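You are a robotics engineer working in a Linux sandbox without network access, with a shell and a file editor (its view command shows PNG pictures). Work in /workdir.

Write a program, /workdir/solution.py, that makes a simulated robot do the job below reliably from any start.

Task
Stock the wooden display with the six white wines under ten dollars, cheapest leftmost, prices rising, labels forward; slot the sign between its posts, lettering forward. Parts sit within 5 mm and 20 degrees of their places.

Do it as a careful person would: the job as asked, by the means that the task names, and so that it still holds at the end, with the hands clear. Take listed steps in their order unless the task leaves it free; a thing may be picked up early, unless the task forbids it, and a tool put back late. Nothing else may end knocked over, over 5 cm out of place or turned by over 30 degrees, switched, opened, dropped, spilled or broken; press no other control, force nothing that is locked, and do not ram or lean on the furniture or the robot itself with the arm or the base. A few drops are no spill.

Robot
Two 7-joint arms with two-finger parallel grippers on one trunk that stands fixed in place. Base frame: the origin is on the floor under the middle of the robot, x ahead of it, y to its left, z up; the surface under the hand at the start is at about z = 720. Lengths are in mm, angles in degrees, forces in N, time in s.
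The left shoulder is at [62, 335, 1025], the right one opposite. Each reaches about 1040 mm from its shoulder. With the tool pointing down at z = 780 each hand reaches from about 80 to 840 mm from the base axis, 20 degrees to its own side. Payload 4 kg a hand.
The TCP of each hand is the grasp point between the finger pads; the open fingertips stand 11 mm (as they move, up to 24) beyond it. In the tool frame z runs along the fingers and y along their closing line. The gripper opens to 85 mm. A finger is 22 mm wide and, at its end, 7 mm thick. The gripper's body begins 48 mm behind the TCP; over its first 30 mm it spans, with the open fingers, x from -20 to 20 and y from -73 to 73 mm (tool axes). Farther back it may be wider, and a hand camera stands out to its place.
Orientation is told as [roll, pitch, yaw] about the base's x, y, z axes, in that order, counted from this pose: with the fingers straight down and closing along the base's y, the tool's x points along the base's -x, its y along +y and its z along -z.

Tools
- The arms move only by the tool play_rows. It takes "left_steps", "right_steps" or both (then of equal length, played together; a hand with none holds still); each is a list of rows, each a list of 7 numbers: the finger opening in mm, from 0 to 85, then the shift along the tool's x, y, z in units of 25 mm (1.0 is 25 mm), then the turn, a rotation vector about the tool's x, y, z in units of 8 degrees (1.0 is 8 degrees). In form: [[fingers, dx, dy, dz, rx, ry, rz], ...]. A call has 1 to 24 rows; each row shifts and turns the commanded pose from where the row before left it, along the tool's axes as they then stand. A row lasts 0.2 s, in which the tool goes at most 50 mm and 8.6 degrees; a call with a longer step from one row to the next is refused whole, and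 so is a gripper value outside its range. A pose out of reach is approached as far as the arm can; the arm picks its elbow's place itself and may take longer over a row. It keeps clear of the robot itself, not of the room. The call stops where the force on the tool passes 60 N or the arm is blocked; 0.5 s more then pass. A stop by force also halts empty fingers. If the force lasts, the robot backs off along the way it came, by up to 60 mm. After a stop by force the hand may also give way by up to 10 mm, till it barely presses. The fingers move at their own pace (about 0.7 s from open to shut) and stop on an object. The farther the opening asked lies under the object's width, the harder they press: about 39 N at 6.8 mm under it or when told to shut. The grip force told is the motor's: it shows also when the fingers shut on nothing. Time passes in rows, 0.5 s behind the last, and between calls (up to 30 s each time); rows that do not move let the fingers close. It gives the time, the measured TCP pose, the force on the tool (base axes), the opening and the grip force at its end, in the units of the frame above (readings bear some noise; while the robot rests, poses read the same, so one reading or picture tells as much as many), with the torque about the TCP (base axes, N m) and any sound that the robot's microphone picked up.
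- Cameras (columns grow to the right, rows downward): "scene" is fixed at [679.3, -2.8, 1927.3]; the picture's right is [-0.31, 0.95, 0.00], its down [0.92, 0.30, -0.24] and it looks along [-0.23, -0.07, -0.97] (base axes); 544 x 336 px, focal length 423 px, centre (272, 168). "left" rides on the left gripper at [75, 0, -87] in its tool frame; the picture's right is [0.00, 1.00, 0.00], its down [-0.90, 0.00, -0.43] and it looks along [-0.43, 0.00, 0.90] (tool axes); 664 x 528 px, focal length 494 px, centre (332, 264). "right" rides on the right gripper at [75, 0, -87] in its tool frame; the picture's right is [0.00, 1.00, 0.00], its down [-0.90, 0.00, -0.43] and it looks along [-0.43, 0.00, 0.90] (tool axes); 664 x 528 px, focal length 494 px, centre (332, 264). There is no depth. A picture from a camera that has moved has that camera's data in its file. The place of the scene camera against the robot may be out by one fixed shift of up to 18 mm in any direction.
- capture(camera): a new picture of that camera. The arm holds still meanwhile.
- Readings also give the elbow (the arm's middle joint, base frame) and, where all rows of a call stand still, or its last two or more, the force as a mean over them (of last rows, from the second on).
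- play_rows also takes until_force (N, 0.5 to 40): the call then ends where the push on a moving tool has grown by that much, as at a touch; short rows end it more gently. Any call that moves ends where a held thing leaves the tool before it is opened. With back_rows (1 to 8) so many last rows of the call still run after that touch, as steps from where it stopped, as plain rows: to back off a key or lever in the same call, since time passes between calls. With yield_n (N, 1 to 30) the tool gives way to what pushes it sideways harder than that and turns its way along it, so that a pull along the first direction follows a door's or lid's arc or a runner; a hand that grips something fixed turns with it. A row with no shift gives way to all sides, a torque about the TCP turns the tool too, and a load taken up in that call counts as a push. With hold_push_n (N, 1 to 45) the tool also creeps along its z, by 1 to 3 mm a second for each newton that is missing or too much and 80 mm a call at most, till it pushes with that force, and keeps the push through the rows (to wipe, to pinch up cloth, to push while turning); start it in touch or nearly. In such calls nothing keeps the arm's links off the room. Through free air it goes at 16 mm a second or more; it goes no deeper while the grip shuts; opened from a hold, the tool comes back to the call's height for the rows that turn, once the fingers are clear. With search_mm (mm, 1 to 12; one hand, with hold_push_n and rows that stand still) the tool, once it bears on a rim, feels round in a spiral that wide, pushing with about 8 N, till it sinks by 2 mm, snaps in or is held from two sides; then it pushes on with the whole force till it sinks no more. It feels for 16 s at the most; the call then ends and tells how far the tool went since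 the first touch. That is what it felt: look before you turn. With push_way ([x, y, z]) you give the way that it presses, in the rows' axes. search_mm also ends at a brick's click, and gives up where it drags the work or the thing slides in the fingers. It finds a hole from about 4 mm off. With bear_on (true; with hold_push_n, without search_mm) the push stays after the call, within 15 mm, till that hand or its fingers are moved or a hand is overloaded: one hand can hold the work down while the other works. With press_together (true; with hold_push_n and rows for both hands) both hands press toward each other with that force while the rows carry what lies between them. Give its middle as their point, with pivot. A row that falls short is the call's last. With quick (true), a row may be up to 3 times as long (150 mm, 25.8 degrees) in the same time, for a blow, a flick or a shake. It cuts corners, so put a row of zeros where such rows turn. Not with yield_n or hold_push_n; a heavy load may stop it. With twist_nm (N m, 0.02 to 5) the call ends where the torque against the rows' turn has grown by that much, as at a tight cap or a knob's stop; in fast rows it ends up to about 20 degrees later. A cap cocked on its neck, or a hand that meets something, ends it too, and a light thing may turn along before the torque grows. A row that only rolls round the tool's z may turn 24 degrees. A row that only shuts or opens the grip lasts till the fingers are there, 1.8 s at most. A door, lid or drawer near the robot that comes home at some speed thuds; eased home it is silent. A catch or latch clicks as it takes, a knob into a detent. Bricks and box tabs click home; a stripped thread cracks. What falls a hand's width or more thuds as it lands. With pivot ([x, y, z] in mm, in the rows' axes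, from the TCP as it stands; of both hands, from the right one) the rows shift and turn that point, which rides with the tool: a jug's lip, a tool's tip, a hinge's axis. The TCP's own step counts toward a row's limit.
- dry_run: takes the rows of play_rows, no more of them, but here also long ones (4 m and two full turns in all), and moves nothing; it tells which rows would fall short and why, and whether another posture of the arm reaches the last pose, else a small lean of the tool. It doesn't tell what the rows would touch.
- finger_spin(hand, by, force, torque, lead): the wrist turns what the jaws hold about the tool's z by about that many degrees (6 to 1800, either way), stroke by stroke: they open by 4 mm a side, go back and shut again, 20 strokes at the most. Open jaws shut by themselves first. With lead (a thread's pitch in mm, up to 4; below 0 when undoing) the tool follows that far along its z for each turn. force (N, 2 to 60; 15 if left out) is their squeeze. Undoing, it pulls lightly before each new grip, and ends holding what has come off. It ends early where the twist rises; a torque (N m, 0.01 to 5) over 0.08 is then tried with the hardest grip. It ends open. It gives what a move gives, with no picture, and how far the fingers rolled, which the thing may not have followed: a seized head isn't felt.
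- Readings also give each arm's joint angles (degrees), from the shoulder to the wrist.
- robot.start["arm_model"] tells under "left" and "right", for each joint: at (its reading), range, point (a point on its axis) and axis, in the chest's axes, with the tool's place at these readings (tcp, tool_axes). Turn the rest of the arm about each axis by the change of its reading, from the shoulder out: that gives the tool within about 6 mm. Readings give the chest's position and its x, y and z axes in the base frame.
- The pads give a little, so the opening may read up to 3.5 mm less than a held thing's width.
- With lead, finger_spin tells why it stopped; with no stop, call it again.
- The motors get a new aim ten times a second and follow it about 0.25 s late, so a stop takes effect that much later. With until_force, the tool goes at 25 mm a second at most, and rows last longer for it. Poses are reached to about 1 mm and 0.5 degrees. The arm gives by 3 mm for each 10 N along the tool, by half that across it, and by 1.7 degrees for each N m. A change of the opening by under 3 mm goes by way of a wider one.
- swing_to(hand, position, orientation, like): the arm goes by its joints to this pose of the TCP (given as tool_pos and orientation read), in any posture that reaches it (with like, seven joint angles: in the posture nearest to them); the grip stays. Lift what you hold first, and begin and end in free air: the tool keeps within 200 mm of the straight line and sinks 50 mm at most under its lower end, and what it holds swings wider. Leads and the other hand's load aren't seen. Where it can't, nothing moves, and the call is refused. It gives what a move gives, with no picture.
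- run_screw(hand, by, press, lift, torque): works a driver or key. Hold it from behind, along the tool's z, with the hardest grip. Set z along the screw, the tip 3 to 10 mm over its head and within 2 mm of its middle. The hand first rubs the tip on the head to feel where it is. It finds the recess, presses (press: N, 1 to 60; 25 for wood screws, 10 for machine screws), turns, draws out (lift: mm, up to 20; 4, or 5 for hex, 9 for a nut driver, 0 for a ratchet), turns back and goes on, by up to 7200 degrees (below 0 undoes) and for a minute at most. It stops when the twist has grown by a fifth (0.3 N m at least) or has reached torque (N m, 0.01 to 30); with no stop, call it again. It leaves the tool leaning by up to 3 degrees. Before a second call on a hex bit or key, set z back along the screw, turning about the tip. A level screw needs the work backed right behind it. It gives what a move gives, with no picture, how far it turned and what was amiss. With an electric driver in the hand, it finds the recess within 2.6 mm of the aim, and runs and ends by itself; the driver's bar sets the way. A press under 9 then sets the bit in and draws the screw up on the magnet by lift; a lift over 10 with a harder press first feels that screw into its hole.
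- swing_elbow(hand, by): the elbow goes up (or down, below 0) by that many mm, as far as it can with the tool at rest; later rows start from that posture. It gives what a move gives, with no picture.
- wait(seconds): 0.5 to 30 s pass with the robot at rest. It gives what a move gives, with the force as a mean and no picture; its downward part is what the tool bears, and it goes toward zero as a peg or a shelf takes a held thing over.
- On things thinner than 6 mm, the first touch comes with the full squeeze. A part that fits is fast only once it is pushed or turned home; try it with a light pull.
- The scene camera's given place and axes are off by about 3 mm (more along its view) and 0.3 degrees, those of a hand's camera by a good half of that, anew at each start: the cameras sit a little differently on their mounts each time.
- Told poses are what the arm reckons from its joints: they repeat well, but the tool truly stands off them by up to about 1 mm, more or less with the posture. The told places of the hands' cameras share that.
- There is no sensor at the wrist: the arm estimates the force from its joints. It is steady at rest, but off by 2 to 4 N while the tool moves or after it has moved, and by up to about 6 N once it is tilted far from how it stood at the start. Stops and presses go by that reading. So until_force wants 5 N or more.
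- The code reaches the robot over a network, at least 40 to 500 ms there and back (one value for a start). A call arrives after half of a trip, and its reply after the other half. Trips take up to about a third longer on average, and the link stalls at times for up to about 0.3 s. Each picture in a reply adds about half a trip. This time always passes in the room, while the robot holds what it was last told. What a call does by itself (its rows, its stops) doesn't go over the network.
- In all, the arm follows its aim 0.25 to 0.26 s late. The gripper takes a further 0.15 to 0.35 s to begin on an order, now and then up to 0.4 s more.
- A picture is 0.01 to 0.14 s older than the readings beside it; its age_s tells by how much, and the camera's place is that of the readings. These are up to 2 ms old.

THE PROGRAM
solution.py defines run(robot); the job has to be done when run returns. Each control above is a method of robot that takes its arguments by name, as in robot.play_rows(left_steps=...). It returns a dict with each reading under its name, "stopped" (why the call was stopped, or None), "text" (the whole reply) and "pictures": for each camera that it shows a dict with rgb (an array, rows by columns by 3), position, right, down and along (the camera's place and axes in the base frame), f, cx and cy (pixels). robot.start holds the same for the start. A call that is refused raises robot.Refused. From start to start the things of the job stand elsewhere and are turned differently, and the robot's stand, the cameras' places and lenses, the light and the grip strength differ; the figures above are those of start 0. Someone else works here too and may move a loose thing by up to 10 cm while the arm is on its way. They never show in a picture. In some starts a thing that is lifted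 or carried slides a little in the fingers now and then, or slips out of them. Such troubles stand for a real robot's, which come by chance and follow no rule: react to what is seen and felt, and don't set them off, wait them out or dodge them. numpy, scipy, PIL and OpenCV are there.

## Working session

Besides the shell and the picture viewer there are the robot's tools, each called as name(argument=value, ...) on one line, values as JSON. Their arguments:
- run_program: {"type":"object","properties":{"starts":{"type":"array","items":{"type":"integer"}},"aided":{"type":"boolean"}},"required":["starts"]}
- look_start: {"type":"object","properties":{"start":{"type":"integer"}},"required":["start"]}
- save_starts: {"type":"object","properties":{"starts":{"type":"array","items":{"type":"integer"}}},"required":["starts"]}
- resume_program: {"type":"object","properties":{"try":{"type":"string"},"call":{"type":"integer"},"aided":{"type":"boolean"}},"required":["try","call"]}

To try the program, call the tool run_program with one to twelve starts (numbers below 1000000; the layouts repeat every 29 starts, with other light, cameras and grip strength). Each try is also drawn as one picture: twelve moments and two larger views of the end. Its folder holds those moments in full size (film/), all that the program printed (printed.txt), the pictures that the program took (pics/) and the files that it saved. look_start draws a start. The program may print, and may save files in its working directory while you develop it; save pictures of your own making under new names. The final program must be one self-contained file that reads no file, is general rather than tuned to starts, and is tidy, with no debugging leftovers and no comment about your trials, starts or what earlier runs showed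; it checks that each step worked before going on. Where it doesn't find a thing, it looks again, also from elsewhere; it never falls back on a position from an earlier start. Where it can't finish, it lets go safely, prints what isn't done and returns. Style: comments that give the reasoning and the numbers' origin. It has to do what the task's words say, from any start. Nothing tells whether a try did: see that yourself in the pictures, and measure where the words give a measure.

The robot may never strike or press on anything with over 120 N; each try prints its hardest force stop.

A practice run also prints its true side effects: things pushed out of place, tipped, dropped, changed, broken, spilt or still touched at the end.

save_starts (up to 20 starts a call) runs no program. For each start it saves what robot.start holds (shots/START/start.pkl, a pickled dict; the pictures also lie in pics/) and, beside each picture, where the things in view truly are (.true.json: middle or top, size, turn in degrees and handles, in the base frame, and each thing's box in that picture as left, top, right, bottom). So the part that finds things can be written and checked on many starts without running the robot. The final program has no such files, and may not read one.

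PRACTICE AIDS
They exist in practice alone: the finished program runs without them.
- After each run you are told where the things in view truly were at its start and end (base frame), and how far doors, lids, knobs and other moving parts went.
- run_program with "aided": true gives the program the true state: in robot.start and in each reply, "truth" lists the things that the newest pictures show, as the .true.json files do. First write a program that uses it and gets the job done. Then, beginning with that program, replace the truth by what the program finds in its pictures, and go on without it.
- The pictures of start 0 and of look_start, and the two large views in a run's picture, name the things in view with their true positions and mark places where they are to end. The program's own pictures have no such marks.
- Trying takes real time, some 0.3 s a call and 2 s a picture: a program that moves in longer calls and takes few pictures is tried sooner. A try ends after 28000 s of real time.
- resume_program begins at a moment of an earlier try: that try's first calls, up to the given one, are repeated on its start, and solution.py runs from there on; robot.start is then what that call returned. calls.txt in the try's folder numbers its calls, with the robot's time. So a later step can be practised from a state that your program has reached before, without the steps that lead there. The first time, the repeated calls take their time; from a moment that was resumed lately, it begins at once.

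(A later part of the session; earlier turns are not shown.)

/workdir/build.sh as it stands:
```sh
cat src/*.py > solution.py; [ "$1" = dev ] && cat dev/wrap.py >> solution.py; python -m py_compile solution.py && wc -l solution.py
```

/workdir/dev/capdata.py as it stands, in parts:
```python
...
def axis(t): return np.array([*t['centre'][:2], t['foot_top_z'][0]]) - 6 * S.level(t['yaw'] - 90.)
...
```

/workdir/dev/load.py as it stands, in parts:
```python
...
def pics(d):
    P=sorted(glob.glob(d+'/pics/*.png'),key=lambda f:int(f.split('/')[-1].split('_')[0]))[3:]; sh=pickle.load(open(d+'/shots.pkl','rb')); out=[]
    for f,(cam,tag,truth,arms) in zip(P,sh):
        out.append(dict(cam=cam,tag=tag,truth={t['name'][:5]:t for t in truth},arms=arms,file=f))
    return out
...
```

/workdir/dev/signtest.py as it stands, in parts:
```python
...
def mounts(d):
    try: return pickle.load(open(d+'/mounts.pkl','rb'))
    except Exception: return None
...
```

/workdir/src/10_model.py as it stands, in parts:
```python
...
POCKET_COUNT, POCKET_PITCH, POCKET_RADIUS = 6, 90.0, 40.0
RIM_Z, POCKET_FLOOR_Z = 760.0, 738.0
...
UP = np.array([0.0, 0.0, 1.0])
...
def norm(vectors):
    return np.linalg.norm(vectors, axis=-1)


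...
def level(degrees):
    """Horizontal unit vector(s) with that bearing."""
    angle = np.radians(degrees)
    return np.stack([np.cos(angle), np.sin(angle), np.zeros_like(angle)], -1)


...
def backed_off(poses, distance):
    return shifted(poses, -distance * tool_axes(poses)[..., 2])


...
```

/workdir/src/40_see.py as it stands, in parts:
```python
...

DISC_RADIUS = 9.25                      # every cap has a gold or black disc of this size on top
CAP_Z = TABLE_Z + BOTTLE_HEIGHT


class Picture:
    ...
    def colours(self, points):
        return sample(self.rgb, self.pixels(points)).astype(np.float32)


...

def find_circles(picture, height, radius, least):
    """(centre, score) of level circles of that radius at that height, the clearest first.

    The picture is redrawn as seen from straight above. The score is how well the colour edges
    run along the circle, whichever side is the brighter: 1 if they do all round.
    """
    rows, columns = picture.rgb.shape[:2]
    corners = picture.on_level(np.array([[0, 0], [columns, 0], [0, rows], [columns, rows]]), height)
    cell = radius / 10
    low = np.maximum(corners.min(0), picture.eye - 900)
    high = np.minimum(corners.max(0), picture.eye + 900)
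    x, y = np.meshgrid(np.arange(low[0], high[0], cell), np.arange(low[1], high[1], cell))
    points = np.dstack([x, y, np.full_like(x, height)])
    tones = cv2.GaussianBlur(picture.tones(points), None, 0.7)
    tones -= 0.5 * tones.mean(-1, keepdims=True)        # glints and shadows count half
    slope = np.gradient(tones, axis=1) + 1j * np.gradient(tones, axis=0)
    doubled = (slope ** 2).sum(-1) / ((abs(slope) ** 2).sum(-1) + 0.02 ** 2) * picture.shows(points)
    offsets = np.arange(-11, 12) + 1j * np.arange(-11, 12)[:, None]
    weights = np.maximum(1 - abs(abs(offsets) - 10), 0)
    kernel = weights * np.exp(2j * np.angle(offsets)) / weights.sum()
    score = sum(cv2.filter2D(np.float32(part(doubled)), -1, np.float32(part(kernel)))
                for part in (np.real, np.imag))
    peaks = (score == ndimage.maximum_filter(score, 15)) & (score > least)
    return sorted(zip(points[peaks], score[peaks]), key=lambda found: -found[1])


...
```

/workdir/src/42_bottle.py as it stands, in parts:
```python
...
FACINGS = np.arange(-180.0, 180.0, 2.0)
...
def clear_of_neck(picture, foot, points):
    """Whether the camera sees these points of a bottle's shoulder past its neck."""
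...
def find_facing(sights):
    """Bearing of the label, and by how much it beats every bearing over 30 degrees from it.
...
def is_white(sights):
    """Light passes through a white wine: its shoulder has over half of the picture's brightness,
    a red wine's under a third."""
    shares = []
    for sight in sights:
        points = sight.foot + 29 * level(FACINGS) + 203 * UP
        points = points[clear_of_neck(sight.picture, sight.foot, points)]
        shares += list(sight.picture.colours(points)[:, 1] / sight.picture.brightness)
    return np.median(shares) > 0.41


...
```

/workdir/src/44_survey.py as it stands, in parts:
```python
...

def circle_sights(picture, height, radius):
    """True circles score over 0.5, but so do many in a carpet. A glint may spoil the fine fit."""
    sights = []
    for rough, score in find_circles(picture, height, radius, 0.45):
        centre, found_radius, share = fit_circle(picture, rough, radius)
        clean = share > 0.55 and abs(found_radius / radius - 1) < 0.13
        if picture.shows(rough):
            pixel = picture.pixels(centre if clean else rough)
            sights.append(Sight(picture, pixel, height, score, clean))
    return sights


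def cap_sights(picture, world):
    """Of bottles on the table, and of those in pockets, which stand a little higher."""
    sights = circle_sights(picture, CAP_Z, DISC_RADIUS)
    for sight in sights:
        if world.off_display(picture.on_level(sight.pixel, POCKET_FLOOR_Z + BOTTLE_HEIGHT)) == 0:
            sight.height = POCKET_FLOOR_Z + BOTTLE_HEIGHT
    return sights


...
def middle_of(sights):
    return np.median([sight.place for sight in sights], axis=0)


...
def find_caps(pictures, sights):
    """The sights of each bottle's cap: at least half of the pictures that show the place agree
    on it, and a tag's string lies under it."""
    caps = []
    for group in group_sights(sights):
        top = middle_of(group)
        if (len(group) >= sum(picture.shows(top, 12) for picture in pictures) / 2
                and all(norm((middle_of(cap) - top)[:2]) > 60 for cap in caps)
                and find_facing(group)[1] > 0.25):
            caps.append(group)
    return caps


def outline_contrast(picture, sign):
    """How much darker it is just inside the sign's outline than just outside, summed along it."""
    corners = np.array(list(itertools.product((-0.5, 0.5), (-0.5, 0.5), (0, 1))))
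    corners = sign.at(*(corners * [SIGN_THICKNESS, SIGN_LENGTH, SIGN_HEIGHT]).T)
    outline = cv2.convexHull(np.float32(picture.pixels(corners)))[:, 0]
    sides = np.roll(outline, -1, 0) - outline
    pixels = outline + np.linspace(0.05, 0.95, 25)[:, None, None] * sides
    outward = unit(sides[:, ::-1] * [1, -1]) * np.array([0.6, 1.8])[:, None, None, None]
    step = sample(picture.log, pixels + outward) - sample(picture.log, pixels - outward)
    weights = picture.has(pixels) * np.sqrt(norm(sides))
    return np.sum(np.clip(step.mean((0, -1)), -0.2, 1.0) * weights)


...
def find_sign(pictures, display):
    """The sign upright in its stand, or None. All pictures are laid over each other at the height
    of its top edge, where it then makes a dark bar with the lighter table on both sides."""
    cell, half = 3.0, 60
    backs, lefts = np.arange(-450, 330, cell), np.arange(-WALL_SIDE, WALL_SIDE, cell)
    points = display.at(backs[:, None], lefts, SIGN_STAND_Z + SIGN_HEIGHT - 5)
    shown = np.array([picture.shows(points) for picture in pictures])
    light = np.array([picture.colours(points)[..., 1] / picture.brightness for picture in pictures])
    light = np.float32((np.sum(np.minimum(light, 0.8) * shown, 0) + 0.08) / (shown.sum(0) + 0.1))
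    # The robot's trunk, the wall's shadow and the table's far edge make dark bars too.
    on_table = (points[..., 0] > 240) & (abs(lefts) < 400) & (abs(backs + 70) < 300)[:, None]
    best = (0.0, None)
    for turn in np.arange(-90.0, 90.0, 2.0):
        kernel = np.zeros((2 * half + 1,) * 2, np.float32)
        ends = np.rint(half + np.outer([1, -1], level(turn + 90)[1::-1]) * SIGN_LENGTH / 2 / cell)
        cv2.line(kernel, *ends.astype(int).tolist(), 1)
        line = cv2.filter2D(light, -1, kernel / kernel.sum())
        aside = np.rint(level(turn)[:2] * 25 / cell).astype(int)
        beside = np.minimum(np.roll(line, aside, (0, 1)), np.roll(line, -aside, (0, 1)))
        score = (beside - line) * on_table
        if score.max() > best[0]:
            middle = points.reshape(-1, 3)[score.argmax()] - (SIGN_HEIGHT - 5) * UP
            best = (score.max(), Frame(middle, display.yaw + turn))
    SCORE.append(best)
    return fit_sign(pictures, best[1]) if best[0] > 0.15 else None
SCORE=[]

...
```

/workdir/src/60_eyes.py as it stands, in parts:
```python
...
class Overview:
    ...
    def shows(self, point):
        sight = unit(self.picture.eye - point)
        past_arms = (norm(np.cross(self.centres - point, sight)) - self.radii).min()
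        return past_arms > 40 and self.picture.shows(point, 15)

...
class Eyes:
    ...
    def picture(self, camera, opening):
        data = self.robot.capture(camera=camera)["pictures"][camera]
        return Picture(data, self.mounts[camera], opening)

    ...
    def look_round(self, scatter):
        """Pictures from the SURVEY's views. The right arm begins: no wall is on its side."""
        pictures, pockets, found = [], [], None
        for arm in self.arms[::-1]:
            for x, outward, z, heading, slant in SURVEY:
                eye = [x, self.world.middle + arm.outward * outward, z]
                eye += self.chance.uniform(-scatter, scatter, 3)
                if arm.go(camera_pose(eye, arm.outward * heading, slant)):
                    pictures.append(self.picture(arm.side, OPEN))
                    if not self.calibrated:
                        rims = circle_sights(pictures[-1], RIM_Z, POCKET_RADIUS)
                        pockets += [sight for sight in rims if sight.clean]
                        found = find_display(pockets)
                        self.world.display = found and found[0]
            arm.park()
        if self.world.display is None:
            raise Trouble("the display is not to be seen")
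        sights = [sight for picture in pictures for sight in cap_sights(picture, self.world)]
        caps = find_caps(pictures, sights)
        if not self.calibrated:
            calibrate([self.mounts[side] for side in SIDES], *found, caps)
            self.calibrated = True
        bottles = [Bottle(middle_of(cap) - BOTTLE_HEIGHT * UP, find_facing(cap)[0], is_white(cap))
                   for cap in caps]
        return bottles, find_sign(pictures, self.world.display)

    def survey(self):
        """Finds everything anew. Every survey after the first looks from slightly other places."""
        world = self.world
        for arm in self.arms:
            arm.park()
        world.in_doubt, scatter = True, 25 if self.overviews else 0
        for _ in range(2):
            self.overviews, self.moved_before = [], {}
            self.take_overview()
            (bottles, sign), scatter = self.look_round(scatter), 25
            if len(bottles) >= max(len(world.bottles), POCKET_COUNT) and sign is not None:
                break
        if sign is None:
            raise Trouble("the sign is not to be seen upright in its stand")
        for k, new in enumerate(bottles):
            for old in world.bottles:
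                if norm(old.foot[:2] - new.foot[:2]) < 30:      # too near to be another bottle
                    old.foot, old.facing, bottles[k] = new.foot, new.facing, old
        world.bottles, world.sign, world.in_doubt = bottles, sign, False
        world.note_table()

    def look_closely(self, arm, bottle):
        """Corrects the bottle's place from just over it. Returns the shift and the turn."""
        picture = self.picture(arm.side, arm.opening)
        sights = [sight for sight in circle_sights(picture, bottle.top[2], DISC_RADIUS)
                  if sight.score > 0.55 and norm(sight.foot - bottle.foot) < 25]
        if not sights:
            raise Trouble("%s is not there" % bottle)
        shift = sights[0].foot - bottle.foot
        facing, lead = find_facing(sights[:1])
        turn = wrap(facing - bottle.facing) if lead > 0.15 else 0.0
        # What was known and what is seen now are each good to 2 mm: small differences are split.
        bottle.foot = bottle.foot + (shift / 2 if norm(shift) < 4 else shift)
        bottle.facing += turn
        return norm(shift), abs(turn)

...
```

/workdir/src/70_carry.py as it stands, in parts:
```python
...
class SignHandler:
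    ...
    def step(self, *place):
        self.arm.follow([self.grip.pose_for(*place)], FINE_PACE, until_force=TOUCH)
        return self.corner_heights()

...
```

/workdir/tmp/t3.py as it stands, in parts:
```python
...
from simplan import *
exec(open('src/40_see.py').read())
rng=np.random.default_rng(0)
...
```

```bash
cd /workdir && cat src/80_job.py dev/wrap.py dev/load.py dev/capdata.py dev/survtest.py dev/survtest2.py
```

```text
# ---------------------------------------------------------------------------------------------
# The job
# ---------------------------------------------------------------------------------------------

PRICE_LIMIT = 1000                      # cents
FACING_TOLERANCE = 12.0                 # the task allows 20 degrees, a reading may be 8 off


class Job:
    """Each step does the next thing that the table, as last seen, still needs."""

    def __init__(self, robot):
        self.world = World()
        self.arms = [Arm(robot, side, self.world) for side in SIDES]
        self.arms[0].other, self.arms[1].other = self.arms[::-1]
        self.eyes = Eyes(robot, self.world, self.arms)
        self.needs_survey, self.unchecked_moves, self.done = True, False, False

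    @property
    def unread(self):
        return [bottle for bottle in self.world.bottles if bottle.white and bottle.price is None]

    @property
    def wines(self):
        """Those that belong in the display, the cheapest first."""
        cheap = [bottle for bottle in self.world.bottles
                 if bottle.price is not None and bottle.price < PRICE_LIMIT]
        return sorted(cheap, key=lambda bottle: bottle.price)

    def goals(self):
        """Foot and facing for each bottle that isn't yet where it belongs."""
        wines, world = self.wines, self.world
        all_known = len(wines) == POCKET_COUNT
        goals = {bottle: bottle.found_at for bottle in world.bottles
                 if bottle.found_at and bottle not in wines and (all_known or bottle.price is not None)}
        if all_known:
            goals.update({bottle: (world.pocket(index), world.display.yaw + 180)
                          for index, bottle in enumerate(wines)})
        return {bottle: (foot, facing) for bottle, (foot, facing) in goals.items()
                if norm(bottle.foot - foot) > 10 or abs(wrap(bottle.facing - facing)) > FACING_TOLERANCE}

    def read_tags(self):
        views = {bottle: tag_views(self.world, self.arms, bottle, bottle.foot, bottle.facing)
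                 for bottle in self.unread if not bottle.tag_tried}
        by_arm_and_heading = {bottle: (found[0][1].side, found[0][2][3])
                              for bottle, found in views.items() if found}
        for bottle in sorted(by_arm_and_heading, key=by_arm_and_heading.get):
            self.eyes.read_tag(bottle, views[bottle])

    def movers(self, bottles):
        """Planners for these bottles: with the usual margins, then with the least that will do."""
        for margins in ((5.0, 0.0), (2.0, -2.0)):
            yield [Mover(self.world, self.arms, bottle, *margins) for bottle in bottles]

    def move_toward(self, goals):
        """The easiest direct move, else one by way of a rest spot. Bottles behind the display go
        first: their lanes lead through pockets, which are still empty then."""
        def rank(option):
            bottle, move = option
            return move.cost - 600 * (self.world.display.local(bottle.foot)[0] > 60)

        for movers in self.movers(goals):
            options = [(mover.bottle, mover.plan_from_here(*goals[mover.bottle])) for mover in movers]
            options = [option for option in options if option[1] is not None]
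            if options:
                return min(options, key=rank)
            for mover in movers:
                move = mover.plan_by_rest_spot(*goals[mover.bottle])
                if move is not None:
                    return mover.bottle, move
        raise Trouble("no grip is free for " + " or ".join(map(str, goals)))

    def move_to_show_tag(self):
        for movers in self.movers(self.unread):
            for mover in movers:
                move = mover.plan_to_show_tag()
                if move is not None:
                    bottle = mover.bottle
                    bottle.found_at = bottle.found_at or (bottle.foot, bottle.facing)
                    return bottle, move
        raise Trouble("%d of the %d wines are found" % (len(self.wines), POCKET_COUNT))

    def slot_sign(self):
        for grip in sign_grips(self.world, self.arms)[:20:4]:
            if SignHandler(self.eyes, grip).run():
                return
        raise Trouble("no grip is free for the sign")

    def step(self):
        if self.needs_survey:
            self.eyes.survey()
            self.needs_survey = self.unchecked_moves = False
        self.read_tags()
        if len(self.wines) > POCKET_COUNT:
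            self.world.bottles = []
            raise Trouble("more wines seem to fit than there are pockets")
        goals = self.goals()
        if goals or len(self.wines) < POCKET_COUNT:
            bottle, move = self.move_toward(goals) if goals else self.move_to_show_tag()
            self.unchecked_moves = True
            BottleHandler(self.eyes, bottle, move).run()
        elif self.unchecked_moves:      # once the sign is up, the bottles are hard to get at
            self.needs_survey = True
        else:
            self.slot_sign()
            self.done = True

    def report(self):
        if self.done:
            print("Done: from the left", ", ".join("$%.2f" % (b.price / 100) for b in self.wines))
            return
        print("Not done: the sign isn't slotted.")
        if len(self.wines) != POCKET_COUNT:
            print("Not done: %d of the %d wines are known." % (len(self.wines), POCKET_COUNT))
        for bottle in self.goals():
            print("Not done: %s isn't in its place." % bottle)


def run(robot):
    job, troubles = Job(robot), 0
    for arm in job.arms:
        arm.rise()
    for arm in job.arms:
        arm.swing_home()
    for _ in range(40):                 # a job without troubles takes about ten steps
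        try:
            job.step()
        except (Trouble, robot.Refused) as trouble:
            print("Trouble: %s." % trouble)
            job.needs_survey, troubles = True, troubles + 1
        if job.done or troubles > 8:
            break
    for arm in job.arms:
        arm.park()
    job.report()


# ------------------------------------------------------------------ development logging only
_run = run
def run(robot):
    import pickle, time, traceback, os
    np.set_printoptions(suppress=True, precision=1, linewidth=200)
    LOG = open('log.txt', 'w'); shots = []; S = {'T': {}, 'now': {}, 'n': 0, 't': 0, 'arms': None}
    def log(*a): print('[%d %.0f]' % (S['n'], S['t']), *a, file=LOG, flush=True)
    class Proxy:
        Refused = robot.Refused; start = robot.start
        def __getattr__(self, name):
            def call(**k):
                r = getattr(robot, name)(**k); S['n'] += 1; S['t'] = r.get('time_s', S['t'])
                if name == 'capture':
                    S['now'] = {t['name'][:5]: t for t in r.get('truth') or []}; S['T'].update(S['now'])
                    shots.append((k['camera'], S.get('tag', ''), r.get('truth') or [], {a.side: (a.pose, a.opening) for a in S['arms']}))
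                elif r.get('stopped') and S.get('tag') != 'stand_at': log('   stop', S.get('tag'), r['stopped'][:110])
                return r
            return call
    def axis(t): return np.array([*t['centre'][:2], t['foot_top_z'][0]]) - 6 * level(t['yaw'] - 90.)
    def vs(b, foot=None):
        foot = b.foot if foot is None else foot
        T = {n: t for n, t in S['T'].items() if n != 'chalk'}
        if not T: return ''
        n = min(T, key=lambda n: norm(axis(T[n]) - foot))
        return '%s%s err %s f%.0f tilt %s' % (n, '' if n in S['now'] else '?', foot - axis(T[n]), wrap(b.facing - T[n]['yaw'] + 90), T[n]['tilt'])
    def hook(cls, name, after=None, before=None):
        f = getattr(cls, name)
        def g(self, *a, **k):
            old = S.get('tag'); S['tag'] = name
            if before: before(self, *a)
            try: r = f(self, *a, **k)
            except Trouble as e:
                log('   raised in', name, e); raise
            finally: S['tag'] = old
            if after: after(self, r, *a)
            return r
        setattr(cls, name, g)
    def surveyed(e, r):
        w = e.world; log('SURVEY display', w.display.origin[:2], '%.2f' % w.display.yaw, 'sign', w.sign.origin[:2], '%.2f' % w.sign.yaw, len(w.bottles))
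        for b in w.bottles: log('    ', b, 'facing %.0f' % b.facing, b.white, vs(b))
        S['mounts'] = e.mounts
    hook(Eyes, 'survey', surveyed)
    hook(Eyes, 'check_unmoved')
    hook(Eyes, 'read_tag', lambda e, r, b, v: log('TAG', b, '%.2f' % v[0][0], vs(b)[:5]))
    hook(Eyes, 'look_closely', lambda e, r, a, b: log('   close', np.array(r), vs(b)))
    hook(BottleHandler, 'run', None, lambda h: log('MOVE', h.bottle, h.arm.side, h.move.grip.round(), '->', h.move.carry[-1].round(), 'cost %.0f' % h.move.cost, len(h.move.carry)))
    hook(BottleHandler, 'take', lambda h, r: log('   took', h.arm.reading('finger_gap'), h.empty_force))
    hook(BottleHandler, 'look_at_sink', lambda h, r: log('   sink', h.sink, 'at', h.reached, h.foot.round(), h.arm.reading('finger_gap'), h.arm.reading('ft_force') - h.empty_force, vs(h.bottle, h.foot)))
    hook(BottleHandler, 'stand_at', lambda h, r, g: log('   stood', h.foot - g))
    hook(SignHandler, 'run', None, lambda h: log('SIGN', h.arm.side, h.grip.pose, h.grip.lean, len(h.views)))
    def signed(h, r):
        m, ax = h.grip.sign_at(h.arm.pose); d = h.world.display; c = m + np.outer([1, -1], ax[:, 1]) * 170 * h.arm.outward; t = S['now'].get('chalk', {})
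        log('   corners', np.array(d.local(c)).T.ravel(), r, h.arm.reading('ft_force'), 'grip', h.grip.middle, m + 47.5 * ax[:, 2] - t.get('centre', 0), t.get('foot_top_z'))
    hook(SignHandler, 'corner_heights', signed)
    hook(SignHandler, 'try_slots', lambda h, r, *a: log('   tried', a, r))
    hook(SignHandler, 'watch', lambda h, r, m, a: log('   watch', r[0] - m))
    init = Job.__init__
    def job_init(self, robot): init(self, robot); S['arms'] = self.arms
    Job.__init__ = job_init
    t0 = time.process_time()
    try: _run(Proxy())
    finally:
        log('cpu %.0f' % (time.process_time() - t0)); pickle.dump(shots, open('shots.pkl', 'wb')); pickle.dump(S.get('mounts'), open('mounts.pkl', 'wb'))
import pickle,glob,sys,json,numpy as np,cv2,importlib.util
sys.path.insert(0,'/workdir/dev'); sys.path.insert(0,'/workdir')
np.set_printoptions(suppress=True,precision=2,linewidth=200)
import solution as S
from geo import load
def pics(d):
    P=sorted(glob.glob(d+'/pics/*.png'),key=lambda f:int(f.split('/')[-1].split('_')[0]))[3:]; sh=pickle.load(open(d+'/shots.pkl','rb')); out=[]
    for f,(cam,tag,truth,arms) in zip(P,sh):
        out.append(dict(cam=cam,tag=tag,truth={t['name'][:5]:t for t in truth},arms=arms,file=f))
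    return out
def pic(s,mounts=None,opening=85):
    j=json.load(open(s['file'][:-3]+'json')); d=load(s['file'])
    return S.Picture(d,(mounts or {}).get(s['cam'],np.zeros(6)),np.inf if s['cam']=='scene' else opening)
import sys; sys.path.insert(0,'/workdir/dev')
from load import *
import multiprocessing as mp
def axis(t): return np.array([*t['centre'][:2], t['foot_top_z'][0]]) - 6 * S.level(t['yaw'] - 90.)
def surveys():
    out=[]
    for d in sorted(glob.glob('/workdir/runs/0[1-9][0-9]_start*')):
        if not glob.glob(d+'/shots.pkl') or 16<=int(d.split('/')[-1][:3])<=21: continue
        sh=pics(d); cur=[]; A={}
        for s in sh: A.update(s['truth'])
        if 'chalk' not in A: continue
        sign=next(s['truth']['chalk']['centre'] for s in sh if 'chalk' in s['truth'])
        for s in sh+[dict(tag='',cam='')]:
            if s['tag'] in('survey','home') and s['cam']!='scene': cur.append(s)
            elif cur:
                if len(cur)>8:
                    T={k:A.get(k,dict(centre=[sign[0]+o[0],sign[1]+o[1],0],foot_top_z=[720,1016],yaw=90,rough=True)) for k,o in dict(merlo=(-19,378),musca=(-19,-248),gamay=(-19,-506),semil=(171,487)).items()}
                    for c in cur: T.update(c['truth'])
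                    out.append((d,cur,{k:v for k,v in T.items() if k!='chalk' and 'foot_top_z' in v and 290<v['foot_top_z'][1]-v['foot_top_z'][0]<300}))
                cur=[]
    return out
def one(a):
    d,cur,T=a; rows=[]
    tops={k:axis(v)+296*S.UP for k,v in T.items()}
    for i,s in enumerate(cur):
        p=pic(s); hit=set()
        for x,sc in S.find_circles(p,S.CAP_Z,9.25,0.3):
            k=min(tops,key=lambda k:S.norm(p.pixels(tops[k])-p.pixels(x))); true=S.norm(p.on_level(p.pixels(tops[k]),S.CAP_Z)-x)<(14 if T[k].get('rough') else 8) and k not in hit
            if true: hit.add(k)
            if not true and sc<0.4: continue
            c,r,share=S.fit_circle(p,x,9.25)
            z=tops[k][2] if true else S.CAP_Z
            f,lead=S.find_facing([p],p.on_level(p.pixels(x),z)-296*S.UP)
            rows.append(dict(d=d,i=i,file=s['file'],cam=s['cam'],k=k if true else None,top=tops[k],rough=T[k].get('rough'),x=x,sc=sc,c=c,r=r,share=share,lead=lead,f=f,tf=T[k]['yaw']-90,shown=p.shows(x,12)))
        for k in tops:
            if k not in hit and p.shows(tops[k],12): rows.append(dict(d=d,i=i,file=s['file'],cam=s['cam'],k=k,top=tops[k],x=None,sc=0,shown=True))
    return rows
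if __name__=='__main__':
    sv=surveys(); print(len(sv),[len(t) for _,_,t in sv])
    with mp.Pool(2) as P: R=sum(P.map(one,sv),[])
    pickle.dump(R,open('/workdir/tmp/caps.pkl','wb'))
import sys; sys.path.insert(0,'/workdir/dev')
from capdata import *
def one(a):
    d,cur,T=a; M={k:np.zeros(6) for k in ('left','right')}; P=[pic(s,M) for s in cur]; w=S.World()
    rims=[s for p in P for s in S.circle_sights(p,S.RIM_Z,40) if s.clean]; found=S.find_display(rims)
    if not found: return d+' no display'
    w.display=found[0]
    sights=[s for p in P for s in S.cap_sights(p,w)]; caps=S.find_caps(P,sights)
    tops={k:axis(v)+296*S.UP for k,v in T.items()}
    fl=[0]
    for g in S.group_sights(sights):
        t=S.middle_of(g)
        if min(S.norm((t-x)[:2]) for x in tops.values())>60 and len(g)>=sum(p.shows(t,12) for p in P)/2: fl.append(S.find_facing(g)[1])
    S.calibrate([M['left'],M['right']],*found,caps)
    E=[];FE=[];L=[];W=[]
    for c in caps:
        t=S.middle_of(c); k=min(tops,key=lambda k:S.norm(tops[k]-t)); f,l=S.find_facing(c); L.append((round(float(l),2),len(c),k)); W.append(S.is_white(c)==(k not in('merlo','gamay')))
        if not T[k].get('rough'): E.append((t-tops[k])[:2]); FE.append(S.wrap(f-T[k]['yaw']+90))
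    out='%s n=%d minlead %s false %.2f err mean %s max %.1f facing %.0f white %s'%(d[14:],len(caps),min(L),max(fl),np.mean(E,0),S.norm(np.array(E)).max(),np.abs(FE).max(),all(W))
    CE=[]
    for s in pics(d):
        if s['tag'].startswith(('pre','look_closely')) and s['cam']!='scene':
            p=pic(s,M,62); pose=s['arms'][s['cam']][0] if isinstance(s['arms'],dict) and s['cam'] in s['arms'] else None
            tt={k:axis(v)+296*S.UP for k,v in s['truth'].items() if k!='chalk'}; k=min(tt,key=lambda k:S.norm(tt[k]-p.eye-160*p.axes[:,2]))
            if k not in tops or S.norm(tt[k]-tops[k])>1: continue
            ss=S.circle_sights(p,tt[k][2],9.25); x=min(ss,key=lambda x:S.norm(x.place-tt[k]),default=None)
            if x is None or S.norm(x.place-tt[k])>20: continue
            c=min(caps,key=lambda c:S.norm(S.middle_of(c)-tt[k])); CE.append([*(x.place-tt[k])[:2],*(S.middle_of(c)-tt[k])[:2],x.clean])
    return out,CE
if __name__=='__main__':
    sv=surveys(); sv=[x for x in sv if len(sys.argv)<2 or sys.argv[1] in x[0]]
    with mp.Pool(2) as P: R=P.map(one,sv)
    CE=[]
    for r in R:
        print(r if isinstance(r,str) else r[0])
        if not isinstance(r,str): CE+=r[1]
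    CE=np.array(CE); print(len(CE),'clean',CE[:,4].mean())
    for w in (0,0.3,0.5,0.7,1): e=S.norm(w*CE[:,:2]+(1-w)*CE[:,2:4]); print(w,np.percentile(e,[50,90,100]))
import sys,time; sys.path.insert(0,'/workdir/dev')
from signtest import *
def one(a):
    d,cur,T=a; M=mounts(d); t=sign_truth(d,cur); t0=next(s['truth']['chalk'] for s in pics(d) if 'chalk' in s['truth'])
    if not M: return None
    P=[pic(s,M) for s in cur]; w=S.World(); w.display=S.Frame(np.array([t0['centre'][0]+210,t0['centre'][1],0.]),0.)
    c=time.process_time(); g=S.find_sign(P,w.display); c=time.process_time()-c; sc,rough=S.SCORE[-1]
    sights=[s for p in P for s in S.cap_sights(p,w)]; caps=S.find_caps(P,sights); B=[]
    tops={k:axis(v)+296*S.UP for k,v in T.items()}
    for cap in caps:
        x=S.middle_of(cap); k=min(tops,key=lambda k:S.norm((tops[k]-x)[:2])); C=[]
        for s in cap:
            pts=s.foot+29*S.level(S.FACINGS)+203*S.UP; pts=pts[S.clear_of_neck(s.picture,s.foot,pts)]; C+=list(s.picture.colours(pts)/s.picture.brightness)
        C=np.array(C); B.append((k if S.norm((tops[k]-x)[:2])<15 else '?',x,len(cap),S.find_facing(cap)[1],np.median(C[:,1]),np.median(C[:,:2].mean(1)-C[:,2]),np.median(C[:,:2].mean(1))))
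    return dict(d=d[14:],f=cur[0]['file'][-13:],sc=sc,rough=np.r_[rough.origin[:2]-t['centre'][:2],rough.yaw],fit=g and np.r_[g.origin[:2]-t['centre'][:2],g.yaw],z=t['centre'][2],B=B,c=c,miss=[(k,tops[k]) for k in tops if k not in [b[0] for b in B]])
if __name__=='__main__':
    sv=[x for x in surveys() if len(sys.argv)<2 or sys.argv[1] in x[0]]
    with mp.Pool(2) as P: R=[r for r in P.map(one,sv) if r]
    pickle.dump(R,open('/workdir/tmp/sv2.pkl','wb'))
    up=[r for r in R if r['z']>760]; print(len(up),'score',np.percentile([r['sc'] for r in up],[0,5,50,100]),'gone',[round(float(r['sc']),2) for r in R if r['z']<760],'cpu',np.mean([r['c'] for r in R]))
    print('rough',np.abs([r['rough'] for r in up]).max(0)); E=np.abs([r['fit'] for r in up if r['fit'] is not None]); print(np.percentile(E,[50,90,100],axis=0))
    for r in up:
        if r['fit'] is None or (np.abs(r['fit'])>[2,3,.5]).any(): print(r['d'],r['f'],r['sc'],r['rough'],r['fit'])
    for r in R:
        if len(r['B'])!=10: print(r['d'],r['f'],len(r['B']),r['miss'],[b[1:4] for b in r['B'] if b[0]=='?'])
    for k in sorted({b[0] for r in R for b in r['B']}):
        A=np.array([b[3:] for r in R for b in r['B'] if b[0]==k]); print(k,len(A),*np.percentile(A,[0,50,100],axis=0).T)
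```

```bash
cd /workdir && cat tmp/ring.py tmp/sfit.py tmp/two.py dev/signtest.py
```

```text
import sys; sys.path.insert(0,'/workdir/dev')
from signtest import *
from scipy import ndimage
VAR=[(0,15),(0.5,15),(0.5,16),(1,15.5)]
def scores(picture,centre):
    cell=0.925; a=np.arange(-45,46)*cell; x,y=np.meshgrid(centre[0]+a,centre[1]+a); points=np.dstack([x,y,np.full_like(x,centre[2])])
    tones = cv2.GaussianBlur(picture.tones(points), None, 0.7); tones -= 0.5 * tones.mean(-1, keepdims=True)
    slope = np.gradient(tones, axis=1) + 1j * np.gradient(tones, axis=0)
    doubled = (slope ** 2).sum(-1) / ((abs(slope) ** 2).sum(-1) + 0.02 ** 2) * picture.shows(points)
    o = np.arange(-18, 19) + 1j * np.arange(-18, 19)[:, None]; out=[]
    for w,r in VAR:
        w1=np.maximum(1-abs(abs(o)-10),0); w2=np.maximum(1-abs(abs(o)-r),0); k=(w1/w1.sum()+w*w2/w2.sum())/(1+w)*np.exp(2j*np.angle(o))
        sc=sum(cv2.filter2D(np.float32(f(doubled)),-1,np.float32(f(k))) for f in (np.real,np.imag))[33:58,33:58]
        i=np.unravel_index(sc.argmax(),sc.shape); out.append((sc.max(),np.hypot(i[0]-12,i[1]-12)*cell))
    return out
def one(a):
    d,cur,T=a; M=mounts(d); rows=[]
    if not M: return []
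    for s in cur:
        p=pic(s,M)
        for k,v in T.items():
            top=axis(v)+296*S.UP
            if p.shows(top,12) and not v.get('rough'): rows.append((k,scores(p,top)))
    return rows
sv=surveys()
with mp.Pool(2) as P: R=sum(P.map(one,sv),[])
A=np.array([r[1] for r in R]); print(len(A))
for i,v in enumerate(VAR): print(v,'score',np.percentile(A[:,i,0],[0,0.5,1,5,50]),'err',np.percentile(A[:,i,1],[50,95,99,99.5,100]),'>4mm',(A[:,i,1]>4).sum())
g=np.array([r[0]=='gamay' for r in R])
for i,v in enumerate(VAR): print('gamay',v,'score',np.percentile(A[g,i,0],[0,5,50]),'>4mm',(A[g,i,1]>4).sum(),g.sum())
import sys,itertools; sys.path.insert(0,'/workdir/dev')
from signtest import *
def mk(w):
  def oc(picture, sign):
    corners = np.array(list(itertools.product((-0.5, 0.5), (-0.5, 0.5), (0, 1))))
    corners = sign.at(*(corners * [6,340,95]).T)
    outline = cv2.convexHull(np.float32(picture.pixels(corners)))[:, 0]
    sides = np.roll(outline, -1, 0) - outline
    pixels = outline + np.linspace(0.05, 0.95, 25)[:, None, None] * sides
    outward = S.unit(sides[:, ::-1] * [1, -1]) * np.array([0.6, 1.8])[:, None, None, None]
    step = S.sample(picture.log, pixels + outward) - S.sample(picture.log, pixels - outward)
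    weights = picture.has(pixels) * np.sqrt(S.norm(sides))
    return np.sum(np.clip(step.mean(0)@np.array(w), -0.2, 1.0) * weights)
  return oc
W=[(2,0,-2),(2,0.5,-2),(2,1,-2)]
def one(a):
    d,cur,T=a; M=mounts(d); t=sign_truth(d,cur)
    if not M or t['centre'][2]<760: return None
    P=[pic(s,M) for s in cur]; out=[]
    for w in W:
        S.outline_contrast=mk(w); g=S.fit_sign(P,S.Frame(np.array([t['centre'][0]+7,t['centre'][1]-9,726.]),-2.)); out.append(np.r_[g.origin[:2]-t['centre'][:2],g.yaw])
    return out
sv=surveys()[16::2]
with mp.Pool(2) as P: R=np.array([r for r in P.map(one,sv) if r])
for i,w in enumerate(W): print(w,len(R),*np.percentile(abs(R[:,i]),[50,90,100],axis=0))
import sys; sys.path.insert(0,'/workdir/dev')
from load import *
import itertools
seen=set()
for k in range(20):
    T={t['name'][:5]:t for t in (lambda j:j['things'] if isinstance(j,dict) else j)(json.load(open(glob.glob(f'/workdir/shots/{k}/pics/*scene.true.json')[0])))}
    sx,sy=T['chalk']['centre'][:2]
    if (sx,sy) in seen: continue
    seen.add((sx,sy))
for sx,sy in sorted(seen)+[(415,165),(415,-85),(315,-85)]:
    class R: start=pickle.load(open('/workdir/shots/2/start.pkl','rb'))
    j=S.Job(R); w=j.world; w.in_doubt=False
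    w.display=S.Frame(np.array([sx+210.,sy,0]),0.); w.sign=S.Frame(np.array([sx,sy,726.]),0.)
    for (x,y),f in [((-20,378),-166),((-20,-248),156),((-20,-506),140),((171,487),-150)]: w.bottles.append(S.Bottle(np.array([sx+x,sy+y,720.]),f))
    for i in range(6): w.bottles.append(S.Bottle(w.pocket(i),180.))
    line=''
    for arm in j.arms:
        ob=arm.obstacles(w.sign,arm.other.home()); best={}
        for out,tilt,lean in itertools.product((70,100,130),np.arange(0,70,3.),(0,6,12)):
            pose=S.make_pose(w.sign.at(0,arm.outward*out,75),-90*arm.outward,tilt); tt=S.tool_axes(pose).T
            g=S.SignGrip(arm,pose,tt@(w.sign.origin-pose[:3]),tt@w.sign.axes,lean)
            ps=S.densify([S.backed_off(pose,60),pose]+g.way_up()+g.way_in(),20,5)
            room,ease=arm.margins(ps,ob,40)
            if room.min()>8 and ease.min()>best.get(lean,(-99,))[0]: best[lean]=(round(float(ease.min()),1),out,int(tilt),round(float(room.min())))
        line+=' %s %s'%(arm.side[0],list(best.values()))
    print(sx,sy,line)
import sys; sys.path.insert(0,'/workdir/dev')
from capdata import *
def sign_truth(d,cur):
    for s in cur:
        if 'chalk' in s['truth']: return s['truth']['chalk']
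    return next(s['truth']['chalk'] for s in pics(d) if 'chalk' in s['truth'])
def mounts(d):
    try: return pickle.load(open(d+'/mounts.pkl','rb'))
    except Exception: return None
if __name__=='__main__':
    from mont import mont
    sv=[x for x in surveys() if x[0].endswith('023_start13')]; d,cur,T=sv[-1]; P=[pic(s,mounts(d)) for s in cur]
    ims=[]
    for d,cur,T in [sv[0],sv[-1]]:
        P=[pic(s,mounts(d)) for s in cur]
        x, y = np.meshgrid(np.arange(150, 900, 1.5), np.arange(-700, 700, 1.5), indexing="ij")
        points = np.dstack([x, y, np.full_like(x, 819)])
        shown = np.array([p.shows(points) for p in P]); light = np.array([p.colours(points)[..., 1] / p.brightness for p in P])
        light = np.float32(np.sum(np.minimum(light, 0.8) * shown, 0) / np.maximum(shown.sum(0), 1)); light[shown.sum(0) < 2] = 0.4
        ims.append(cv2.cvtColor(np.uint8(light*300),cv2.COLOR_GRAY2BGR))
    mont(ims,'tmp/a.png',2,rot=False)
```

```bash
cd /workdir && python - <<'EOF'
import re
def sub(f,a,b):
    s=open(f).read(); assert s.count(a)==1,(f,a,s.count(a)); open(f,'w').write(s.replace(a,b))
sub('src/40_see.py','''DISC_RADIUS = 9.25                      # every cap has a gold or black disc of this size on top
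''','''DISC_RADIUS = 9.25                      # every cap has a gold or black disc of this size on top
CAP_RINGS = ((DISC_RADIUS, 2 / 3), (13.9, 1 / 3))   # radius and weight: the disc, the cap's edge
POCKET_RINGS = ((POCKET_RADIUS, 1.0),)
''')
sub('src/40_see.py','''def find_circles(picture, height, radius, least):
    """(centre, score) of level circles of that radius at that height, the clearest first.

    The picture is redrawn as seen from straight above. The score is how well the colour edges
    run along the circle, whichever side is the brighter: 1 if they do all round.
    """''','''def find_circles(picture, height, rings, least):
    """(centre, score) of level circles with these rings at that height, the clearest first.

    The picture is redrawn as seen from straight above. The score is how well the colour edges
    run along the rings, whichever side is the brighter: 1 if they do all round.
    """''')
sub('src/40_see.py','    cell = radius / 10\n','    cell = rings[0][0] / 10\n')
sub('src/40_see.py','''    offsets = np.arange(-11, 12) + 1j * np.arange(-11, 12)[:, None]
    weights = np.maximum(1 - abs(abs(offsets) - 10), 0)
    kernel = weights * np.exp(2j * np.angle(offsets)) / weights.sum()
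''','''    offsets = np.arange(-17, 18) + 1j * np.arange(-17, 18)[:, None]
    kernel = 0
    for radius, weight in rings:
        ring = np.maximum(1 - abs(abs(offsets) - radius / cell), 0)
        kernel += weight * ring / ring.sum() * np.exp(2j * np.angle(offsets))
''')
sub('src/44_survey.py','''def circle_sights(picture, height, radius):
    """True circles score over 0.5, but so do many in a carpet. A glint may spoil the fine fit."""
    sights = []
    for rough, score in find_circles(picture, height, radius, 0.45):''','''def circle_sights(picture, height, rings):
    """True circles score over 0.5, but so do some in a carpet. A glint may spoil the fine fit."""
    sights, radius = [], rings[0][0]
    for rough, score in find_circles(picture, height, rings, 0.45):''')
sub('src/44_survey.py','circle_sights(picture, CAP_Z, DISC_RADIUS)','circle_sights(picture, CAP_Z, CAP_RINGS)')
sub('src/60_eyes.py','circle_sights(pictures[-1], RIM_Z, POCKET_RADIUS)','circle_sights(pictures[-1], RIM_Z, POCKET_RINGS)')
sub('src/60_eyes.py','circle_sights(picture, bottle.top[2], DISC_RADIUS)','circle_sights(picture, bottle.top[2], CAP_RINGS)')
sub('src/44_survey.py','''        top = middle_of(group)
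        if (len(group) >= sum(picture.shows(top, 12) for picture in pictures) / 2
                and all(norm((middle_of(cap) - top)[:2]) > 60 for cap in caps)
                and find_facing(group)[1] > 0.25):
            caps.append(group)
''','''        clearest = [sight for sight in group if sight.score > group[0].score - 0.2]
        top = middle_of(clearest)
        if (len(group) >= sum(picture.shows(top, 12) for picture in pictures) / 2
                and all(norm((middle_of(cap) - top)[:2]) > 60 for cap in caps)
                and find_facing(clearest)[1] > 0.25):
            caps.append(clearest)
''')
sub('src/42_bottle.py','''    """Light passes through a white wine: its shoulder has over half of the picture's brightness,
    a red wine's under a third."""
    shares = []
    for sight in sights:
        points = sight.foot + 29 * level(FACINGS) + 203 * UP
        points = points[clear_of_neck(sight.picture, sight.foot, points)]
        shares += list(sight.picture.colours(points)[:, 1] / sight.picture.brightness)
    return np.median(shares) > 0.41
''','''    """A white wine shines yellow through the glass. At its shoulder, red and green exceed blue by
    over 0.24 of the picture's brightness; at a red wine's by under 0.16."""
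    yellows = []
    for sight in sights:
        points = sight.foot + 29 * level(FACINGS) + 203 * UP
        points = points[clear_of_neck(sight.picture, sight.foot, points)]
        yellows += list(sight.picture.colours(points) @ [0.5, 0.5, -1] / sight.picture.brightness)
    return np.median(yellows) > 0.2
''')
sub('src/44_survey.py','''    """How much darker it is just inside the sign's outline than just outside, summed along it."""''','''    """How much darker and bluer it is just inside the sign's outline than just outside, summed
    along it. Darkness alone would also follow the board's shadow on the brown wood."""''')
sub('src/44_survey.py','np.clip(step.mean((0, -1)), -0.2, 1.0)','np.clip(step.mean(0) @ [2, 1, -2], -0.2, 1.0)')
sub('src/60_eyes.py','old.foot, old.facing, bottles[k] = new.foot, new.facing, old','old.foot, old.facing, bottles[k] = new.foot, new.facing, old\n                    old.white = old.white or new.white')
EOF
sed -i 's/S.circle_sights(p,S.RIM_Z,40)/S.circle_sights(p,S.RIM_Z,S.POCKET_RINGS)/; s/S.circle_sights(p,tt\[k\]\[2\],9.25)/S.circle_sights(p,tt[k][2],S.CAP_RINGS)/' dev/survtest.py
sh build.sh && time python dev/survtest2.py
```

```text
1870 solution.py
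60 score [0.1  0.11 0.33 0.4 ] gone [0.11] cpu 1.3190043372295077
rough [ 15. 399.  12.]
[[0.4  0.4  0.  ]
 [1.01 1.   0.2 ]
 [1.8  2.2  0.2 ]]
023_start13 530_right.png 0.10206896 [-15. 399.  12.] None
023_start13 574_right.png 0.098933876 [-12. 396.   8.] None
023_start13 621_right.png 0.10741228 [-12. 393.   8.] None
023_start13 663_right.png 0.11648649 [-15. 399.  12.] None
023_start13 710_right.png 0.11322343 [-12. 384.   8.] None
chard 61 [0.95 4.18 5.91] [0.56 0.63 0.71] [0.29 0.35 0.44] [0.61 0.67 0.77]
cheni 61 [0.77 3.1  5.44] [0.57 0.65 0.78] [0.28 0.37 0.47] [0.62 0.71 0.86]
gamay 61 [0.5  1.07 1.5 ] [0.19 0.21 0.24] [0.09 0.11 0.13] [0.2  0.22 0.25]
merlo 61 [1.26 1.97 2.29] [0.17 0.2  0.24] [0.06 0.09 0.11] [0.16 0.21 0.25]
musca 61 [0.98 1.77 2.79] [0.68 0.76 0.8 ] [0.38 0.42 0.48] [0.67 0.73 0.78]
pinot 61 [0.54 2.95 5.11] [0.37 0.47 0.7 ] [0.24 0.36 0.58] [0.43 0.62 0.84]
riesl 61 [0.66 3.84 5.15] [0.59 0.67 0.75] [0.28 0.36 0.44] [0.6  0.67 0.75]
sauvi 61 [1.1  3.47 5.12] [0.57 0.63 0.77] [0.27 0.33 0.42] [0.59 0.63 0.76]
semil 61 [2.15 2.6  3.04] [0.57 0.66 0.74] [0.29 0.35 0.45] [0.61 0.69 0.8 ]
viogn 61 [1.04 2.92 4.8 ] [0.42 0.5  0.76] [0.33 0.39 0.54] [0.57 0.66 0.93]
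real	3m27.030s
user	6m21.742s
sys	0m14.485s
```

```bash
cd /workdir && sed -i '/^    SCORE.append(best)$/d; s/^SCORE=\[\]$//' src/44_survey.py && sed -i 's/if best\[0\] > 0.15 else None/if best[0] > 0.2 else None      # a sign scores over 0.3/' src/44_survey.py && sh build.sh && cat > tmp/close.py <<'EOF'
import sys; sys.path.insert(0,'/workdir/dev')
from signtest import *
def one(d):
    M=mounts(d); out=[]
    if not M: return out
    for s in pics(d):
        if s['tag']=='look_closely' and s['cam']!='scene':
            p=pic(s,M,62); tt={k:axis(v)+296*S.UP for k,v in s['truth'].items() if k!='chalk' and 'foot_top_z' in v}
            if not tt: continue
            pose=s['arms'][s['cam']][0]; aim=S.backed_off(pose,-75)[:3]+33*S.UP
            k=min(tt,key=lambda k:S.norm(tt[k]-aim))
            if S.norm(tt[k]-aim)>40: continue
            ss=[x for x in S.circle_sights(p,tt[k][2],S.CAP_RINGS) if S.norm(x.place-tt[k])<25]
            out.append((d[-11:],s['file'][-13:],k,pose[4],ss[0].score if ss else 0,S.norm(ss[0].place-tt[k]) if ss else 99,ss[0].clean if ss else 0, ss[1].score if len(ss)>1 else 0))
    return out
D=sorted(glob.glob('/workdir/runs/02[23]_start*'))
with mp.Pool(2) as P: R=sum(P.map(one,D),[])
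A=np.array([r[3:] for r in R],float); print(len(A),np.percentile(A,[0,1,5,50,95,99,100],axis=0))
for r in sorted(R,key=lambda r:r[4])[:5]: print(r)
for r in sorted(R,key=lambda r:-r[5])[:5]: print(r)
EOF
time python tmp/close.py
```

```text
1869 solution.py
171 [[-0.4   0.71  0.08  1.    0.  ]
 [-0.3   0.75  0.13  1.    0.  ]
 [-0.25  0.78  0.24  1.    0.  ]
 [14.8   0.92  1.03  1.    0.  ]
 [30.25  0.97  2.65  1.    0.  ]
 [45.06  0.98  3.15  1.    0.6 ]
 [45.2   0.98  3.32  1.    0.64]]
('023_start19', '146_right.png', 'viogn', np.float64(-1.0444140974160154e-18), np.float32(0.70823133), np.float64(0.5506601106241666), np.True_, 0)
('/023_start3', '230_right.png', 'viogn', np.float64(-0.1000013707912638), np.float32(0.7461987), np.float64(0.5112450888281407), np.True_, 0)
('023_start12', '/250_left.png', 'pinot', np.float64(0.30000182768039263), np.float32(0.75306666), np.float64(0.9366215219375258), np.True_, 0)
('023_start12', '/233_left.png', 'pinot', np.float64(0.1000001523085939), np.float32(0.7587956), np.float64(0.8365402778317775), np.True_, 0)
('/023_start8', '170_right.png', 'cheni', np.float64(15.30008884490071), np.float32(0.7596272), np.float64(1.7241600162426927), np.True_, 0)
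('023_start18', '198_right.png', 'viogn', np.float64(0.09999999999999999), np.float32(0.9363512), np.float64(3.322551319784791), np.True_, 0)
('/022_start2', '174_right.png', 'viogn', np.float64(-0.20000274156582495), np.float32(0.9262488), np.float64(3.2631521285836826), np.True_, 0)
('/022_start2', '155_right.png', 'viogn', np.float64(0.2000003046153319), np.float32(0.80518264), np.float64(3.0990851184439134), np.True_, 0)
('/022_start2', '168_right.png', 'viogn', np.float64(7.850978634778858e-19), np.float32(0.9267508), np.float64(2.9885389518114622), np.True_, 0)
('/022_start2', '187_right.png', 'viogn', np.float64(-2.073309405936987e-17), np.float32(0.92485154), np.float64(2.8907803765538413), np.True_, 0)
real	0m5.895s
user	0m9.568s
sys	0m0.430s
```

```bash
cd /workdir && grep -n -A12 "SIGN" runs/023_start13/log.txt | cut -c1-220 | head -40; sed -n '430,450p' runs/023_start13/calls.txt | cut -c1-200; grep -n -A8 "SIGN" runs/023_start8/log.txt | cut -c1-200 | head -40
```

```text
130:[433 851] SIGN left [314.4 -35.6 809.  -90.   30.    0. ] 0.0 100
131-[441 877]    stop run stopped in row 8 (left hand): the held thing left the tool; the commanded pose is now the measured one
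132-[443 880]    raised in run the sign didn't get to the posts
133-[489 952] SURVEY display [524.2 -35.9] 0.01 sign [563.1 565. ] -90.11 10
134-[489 952]      the bottle for $9.79 at (524, -263) facing -178 True viogn err [-0.2 -0.7  0. ] f1 tilt 0
135-[489 952]      the bottle for $10.99 at (294, -285) facing 156 True musca? err [-0.  -0.1  0. ] f0 tilt 0
136-[489 952]      the bottle for $6.99 at (524, 99) facing -180 True riesl err [-0.4 -0.6  0. ] f0 tilt 0
137-[489 952]      the bottle for $12.49 at (484, 454) facing -152 True semil? err [-1.1 -0.9  0. ] f-2 tilt 0
138-[489 952]      the bottle at (294, 345) facing -164 False merlo? err [-0.4 -0.3  0. ] f2 tilt 0
139-[489 952]      the bottle for $8.99 at (524, -171) facing -180 True sauvi err [-0.5 -0.1  0. ] f0 tilt 0
140-[489 952]      the bottle for $5.99 at (524, 189) facing 176 True pinot err [-0.6 -0.5  0. ] f-1 tilt 0
141-[489 952]      the bottle for $8.49 at (525, -81) facing -180 True chard err [ 0.4 -0.   0. ] f2 tilt 0
142-[489 952]      the bottle for $7.49 at (525, 9) facing 178 True cheni err [-0.6 -0.3  0. ] f0 tilt 0
430 845.3 s capture
431 847.5 s play_rows
432 847.9 s capture
433 850.9 s play_rows
434 861.1 s play_rows
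435 863.2 s play_rows
436 863.6 s capture
437 867.6 s play_rows
438 871.2 s swing_elbow
439 872.4 s play_rows
440 874.3 s play_rows
441 876.7 s play_rows
442 878.6 s play_rows
443 880.4 s play_rows
444 883.4 s play_rows
445 885.3 s play_rows
446 885.9 s capture
447 888.9 s play_rows
448 889.4 s capture
449 891.2 s play_rows
450 891.6 s capture
91:[276 566] SIGN right [314.1  63.2 809.   90.1  33.    0. ] 0.0 86
92-[292 618]    stop run stopped in row 5 (right hand): the force on the tool changed by as much as was asked; the commanded pose now l
93-[296 625]    raised in run the sign didn't get to the posts
94-[344 717] SURVEY display [524.   62.8] 0.00 sign [314.2  61.9] -0.12 10
95-[344 717]      the bottle for $9.79 at (525, -162) facing -180 True viogn err [-0.2 -1.   0. ] f0 tilt 0
96-[344 717]      the bottle for $5.99 at (525, 288) facing -180 True pinot err [-0.5 -2.2  0. ] f0 tilt 0
97-[344 717]      the bottle for $6.99 at (526, 198) facing -178 True riesl err [-0.4 -1.1  0. ] f1 tilt 0
98-[344 717]      the bottle for $12.49 at (485, 553) facing -152 True semil? err [-0.3 -1.6  0. ] f-2 tilt 0
99-[344 717]      the bottle for $8.99 at (525, -73) facing -180 True sauvi err [-0.3 -2.   0. ] f0 tilt 0
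--
105:[344 717] SIGN right [314.2  61.9 809.   89.9  33.    0. ] 0.0 86
106-[354 744]    stop run stopped in row 8 (right hand): the held thing left the tool; the commanded pose is now the measured one
107-[356 748]    raised in run the sign didn't get to the posts
108-[438 883] SURVEY display [524.   62.8] 0.00 sign [314.2  62.3] 0.12 9
109-[438 883]      the bottle for $9.79 at (525, -162) facing -180 True viogn err [-0.1 -1.3  0. ] f0 tilt 0
110-[438 883]      the bottle for $6.99 at (525, 198) facing -178 True riesl err [-0.6 -1.   0. ] f1 tilt 0
111-[438 883]      the bottle for $10.99 at (294, -187) facing 158 True musca? err [-0.4 -1.2  0. ] f2 tilt 0
112-[438 883]      the bottle for $12.49 at (485, 553) facing -150 True semil? err [-0.5 -1.8  0. ] f0 tilt 0
113-[438 883]      the bottle for $5.99 at (525, 288) facing -180 True pinot err [-0.7 -2.1  0. ] f0 tilt 0
--
118:[438 883] SIGN right [314.2  62.3 809.   90.1  33.    0. ] 0.0 86
119-[456 926]    watch [-0.   1.2 -0.4]
120-[456 926]    corners [  30.1 -164.2   29.2  174.9] [1112.3 1136.9] [-0.8  1.2 -1.8] grip [-44.5  -0.   70.7] [-0.3 -1.4 -0. ] [1112.0, 1231.0]
121-[458 930]    watch [0.  0.5 0. ]
122-[458 930]    corners [  73.9 -164.9   75.9  174.2] [1111.3 1135.3] [-0.4 -0.2 -1.9] grip [-44.   0.  71.] [-0.  -1.9 -0.3] [1112.0, 1230.0]
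123-[460 933]    watch [-0.   0.3  0.5]
124-[460 933]    corners [  74.7 -165.    75.1  174.3] [1089.8 1111.2] [-0.6  0.3 -1.3] grip [-43.5  -0.   70.7] [-0.1 -0.6 -0.1] [1089.0, 1207.0]
125-[462 936]    watch [ 0.  -0.5 -0. ]
126-[462 936]    corners [  74.6 -169.    73.5  169.8] [1086.9 1115.3] [-0.6  4.6 -0.5] grip [-43.9  -0.   70.4] [ 0.1 -0.8  0.5] [1086.0, 1210.0]
```

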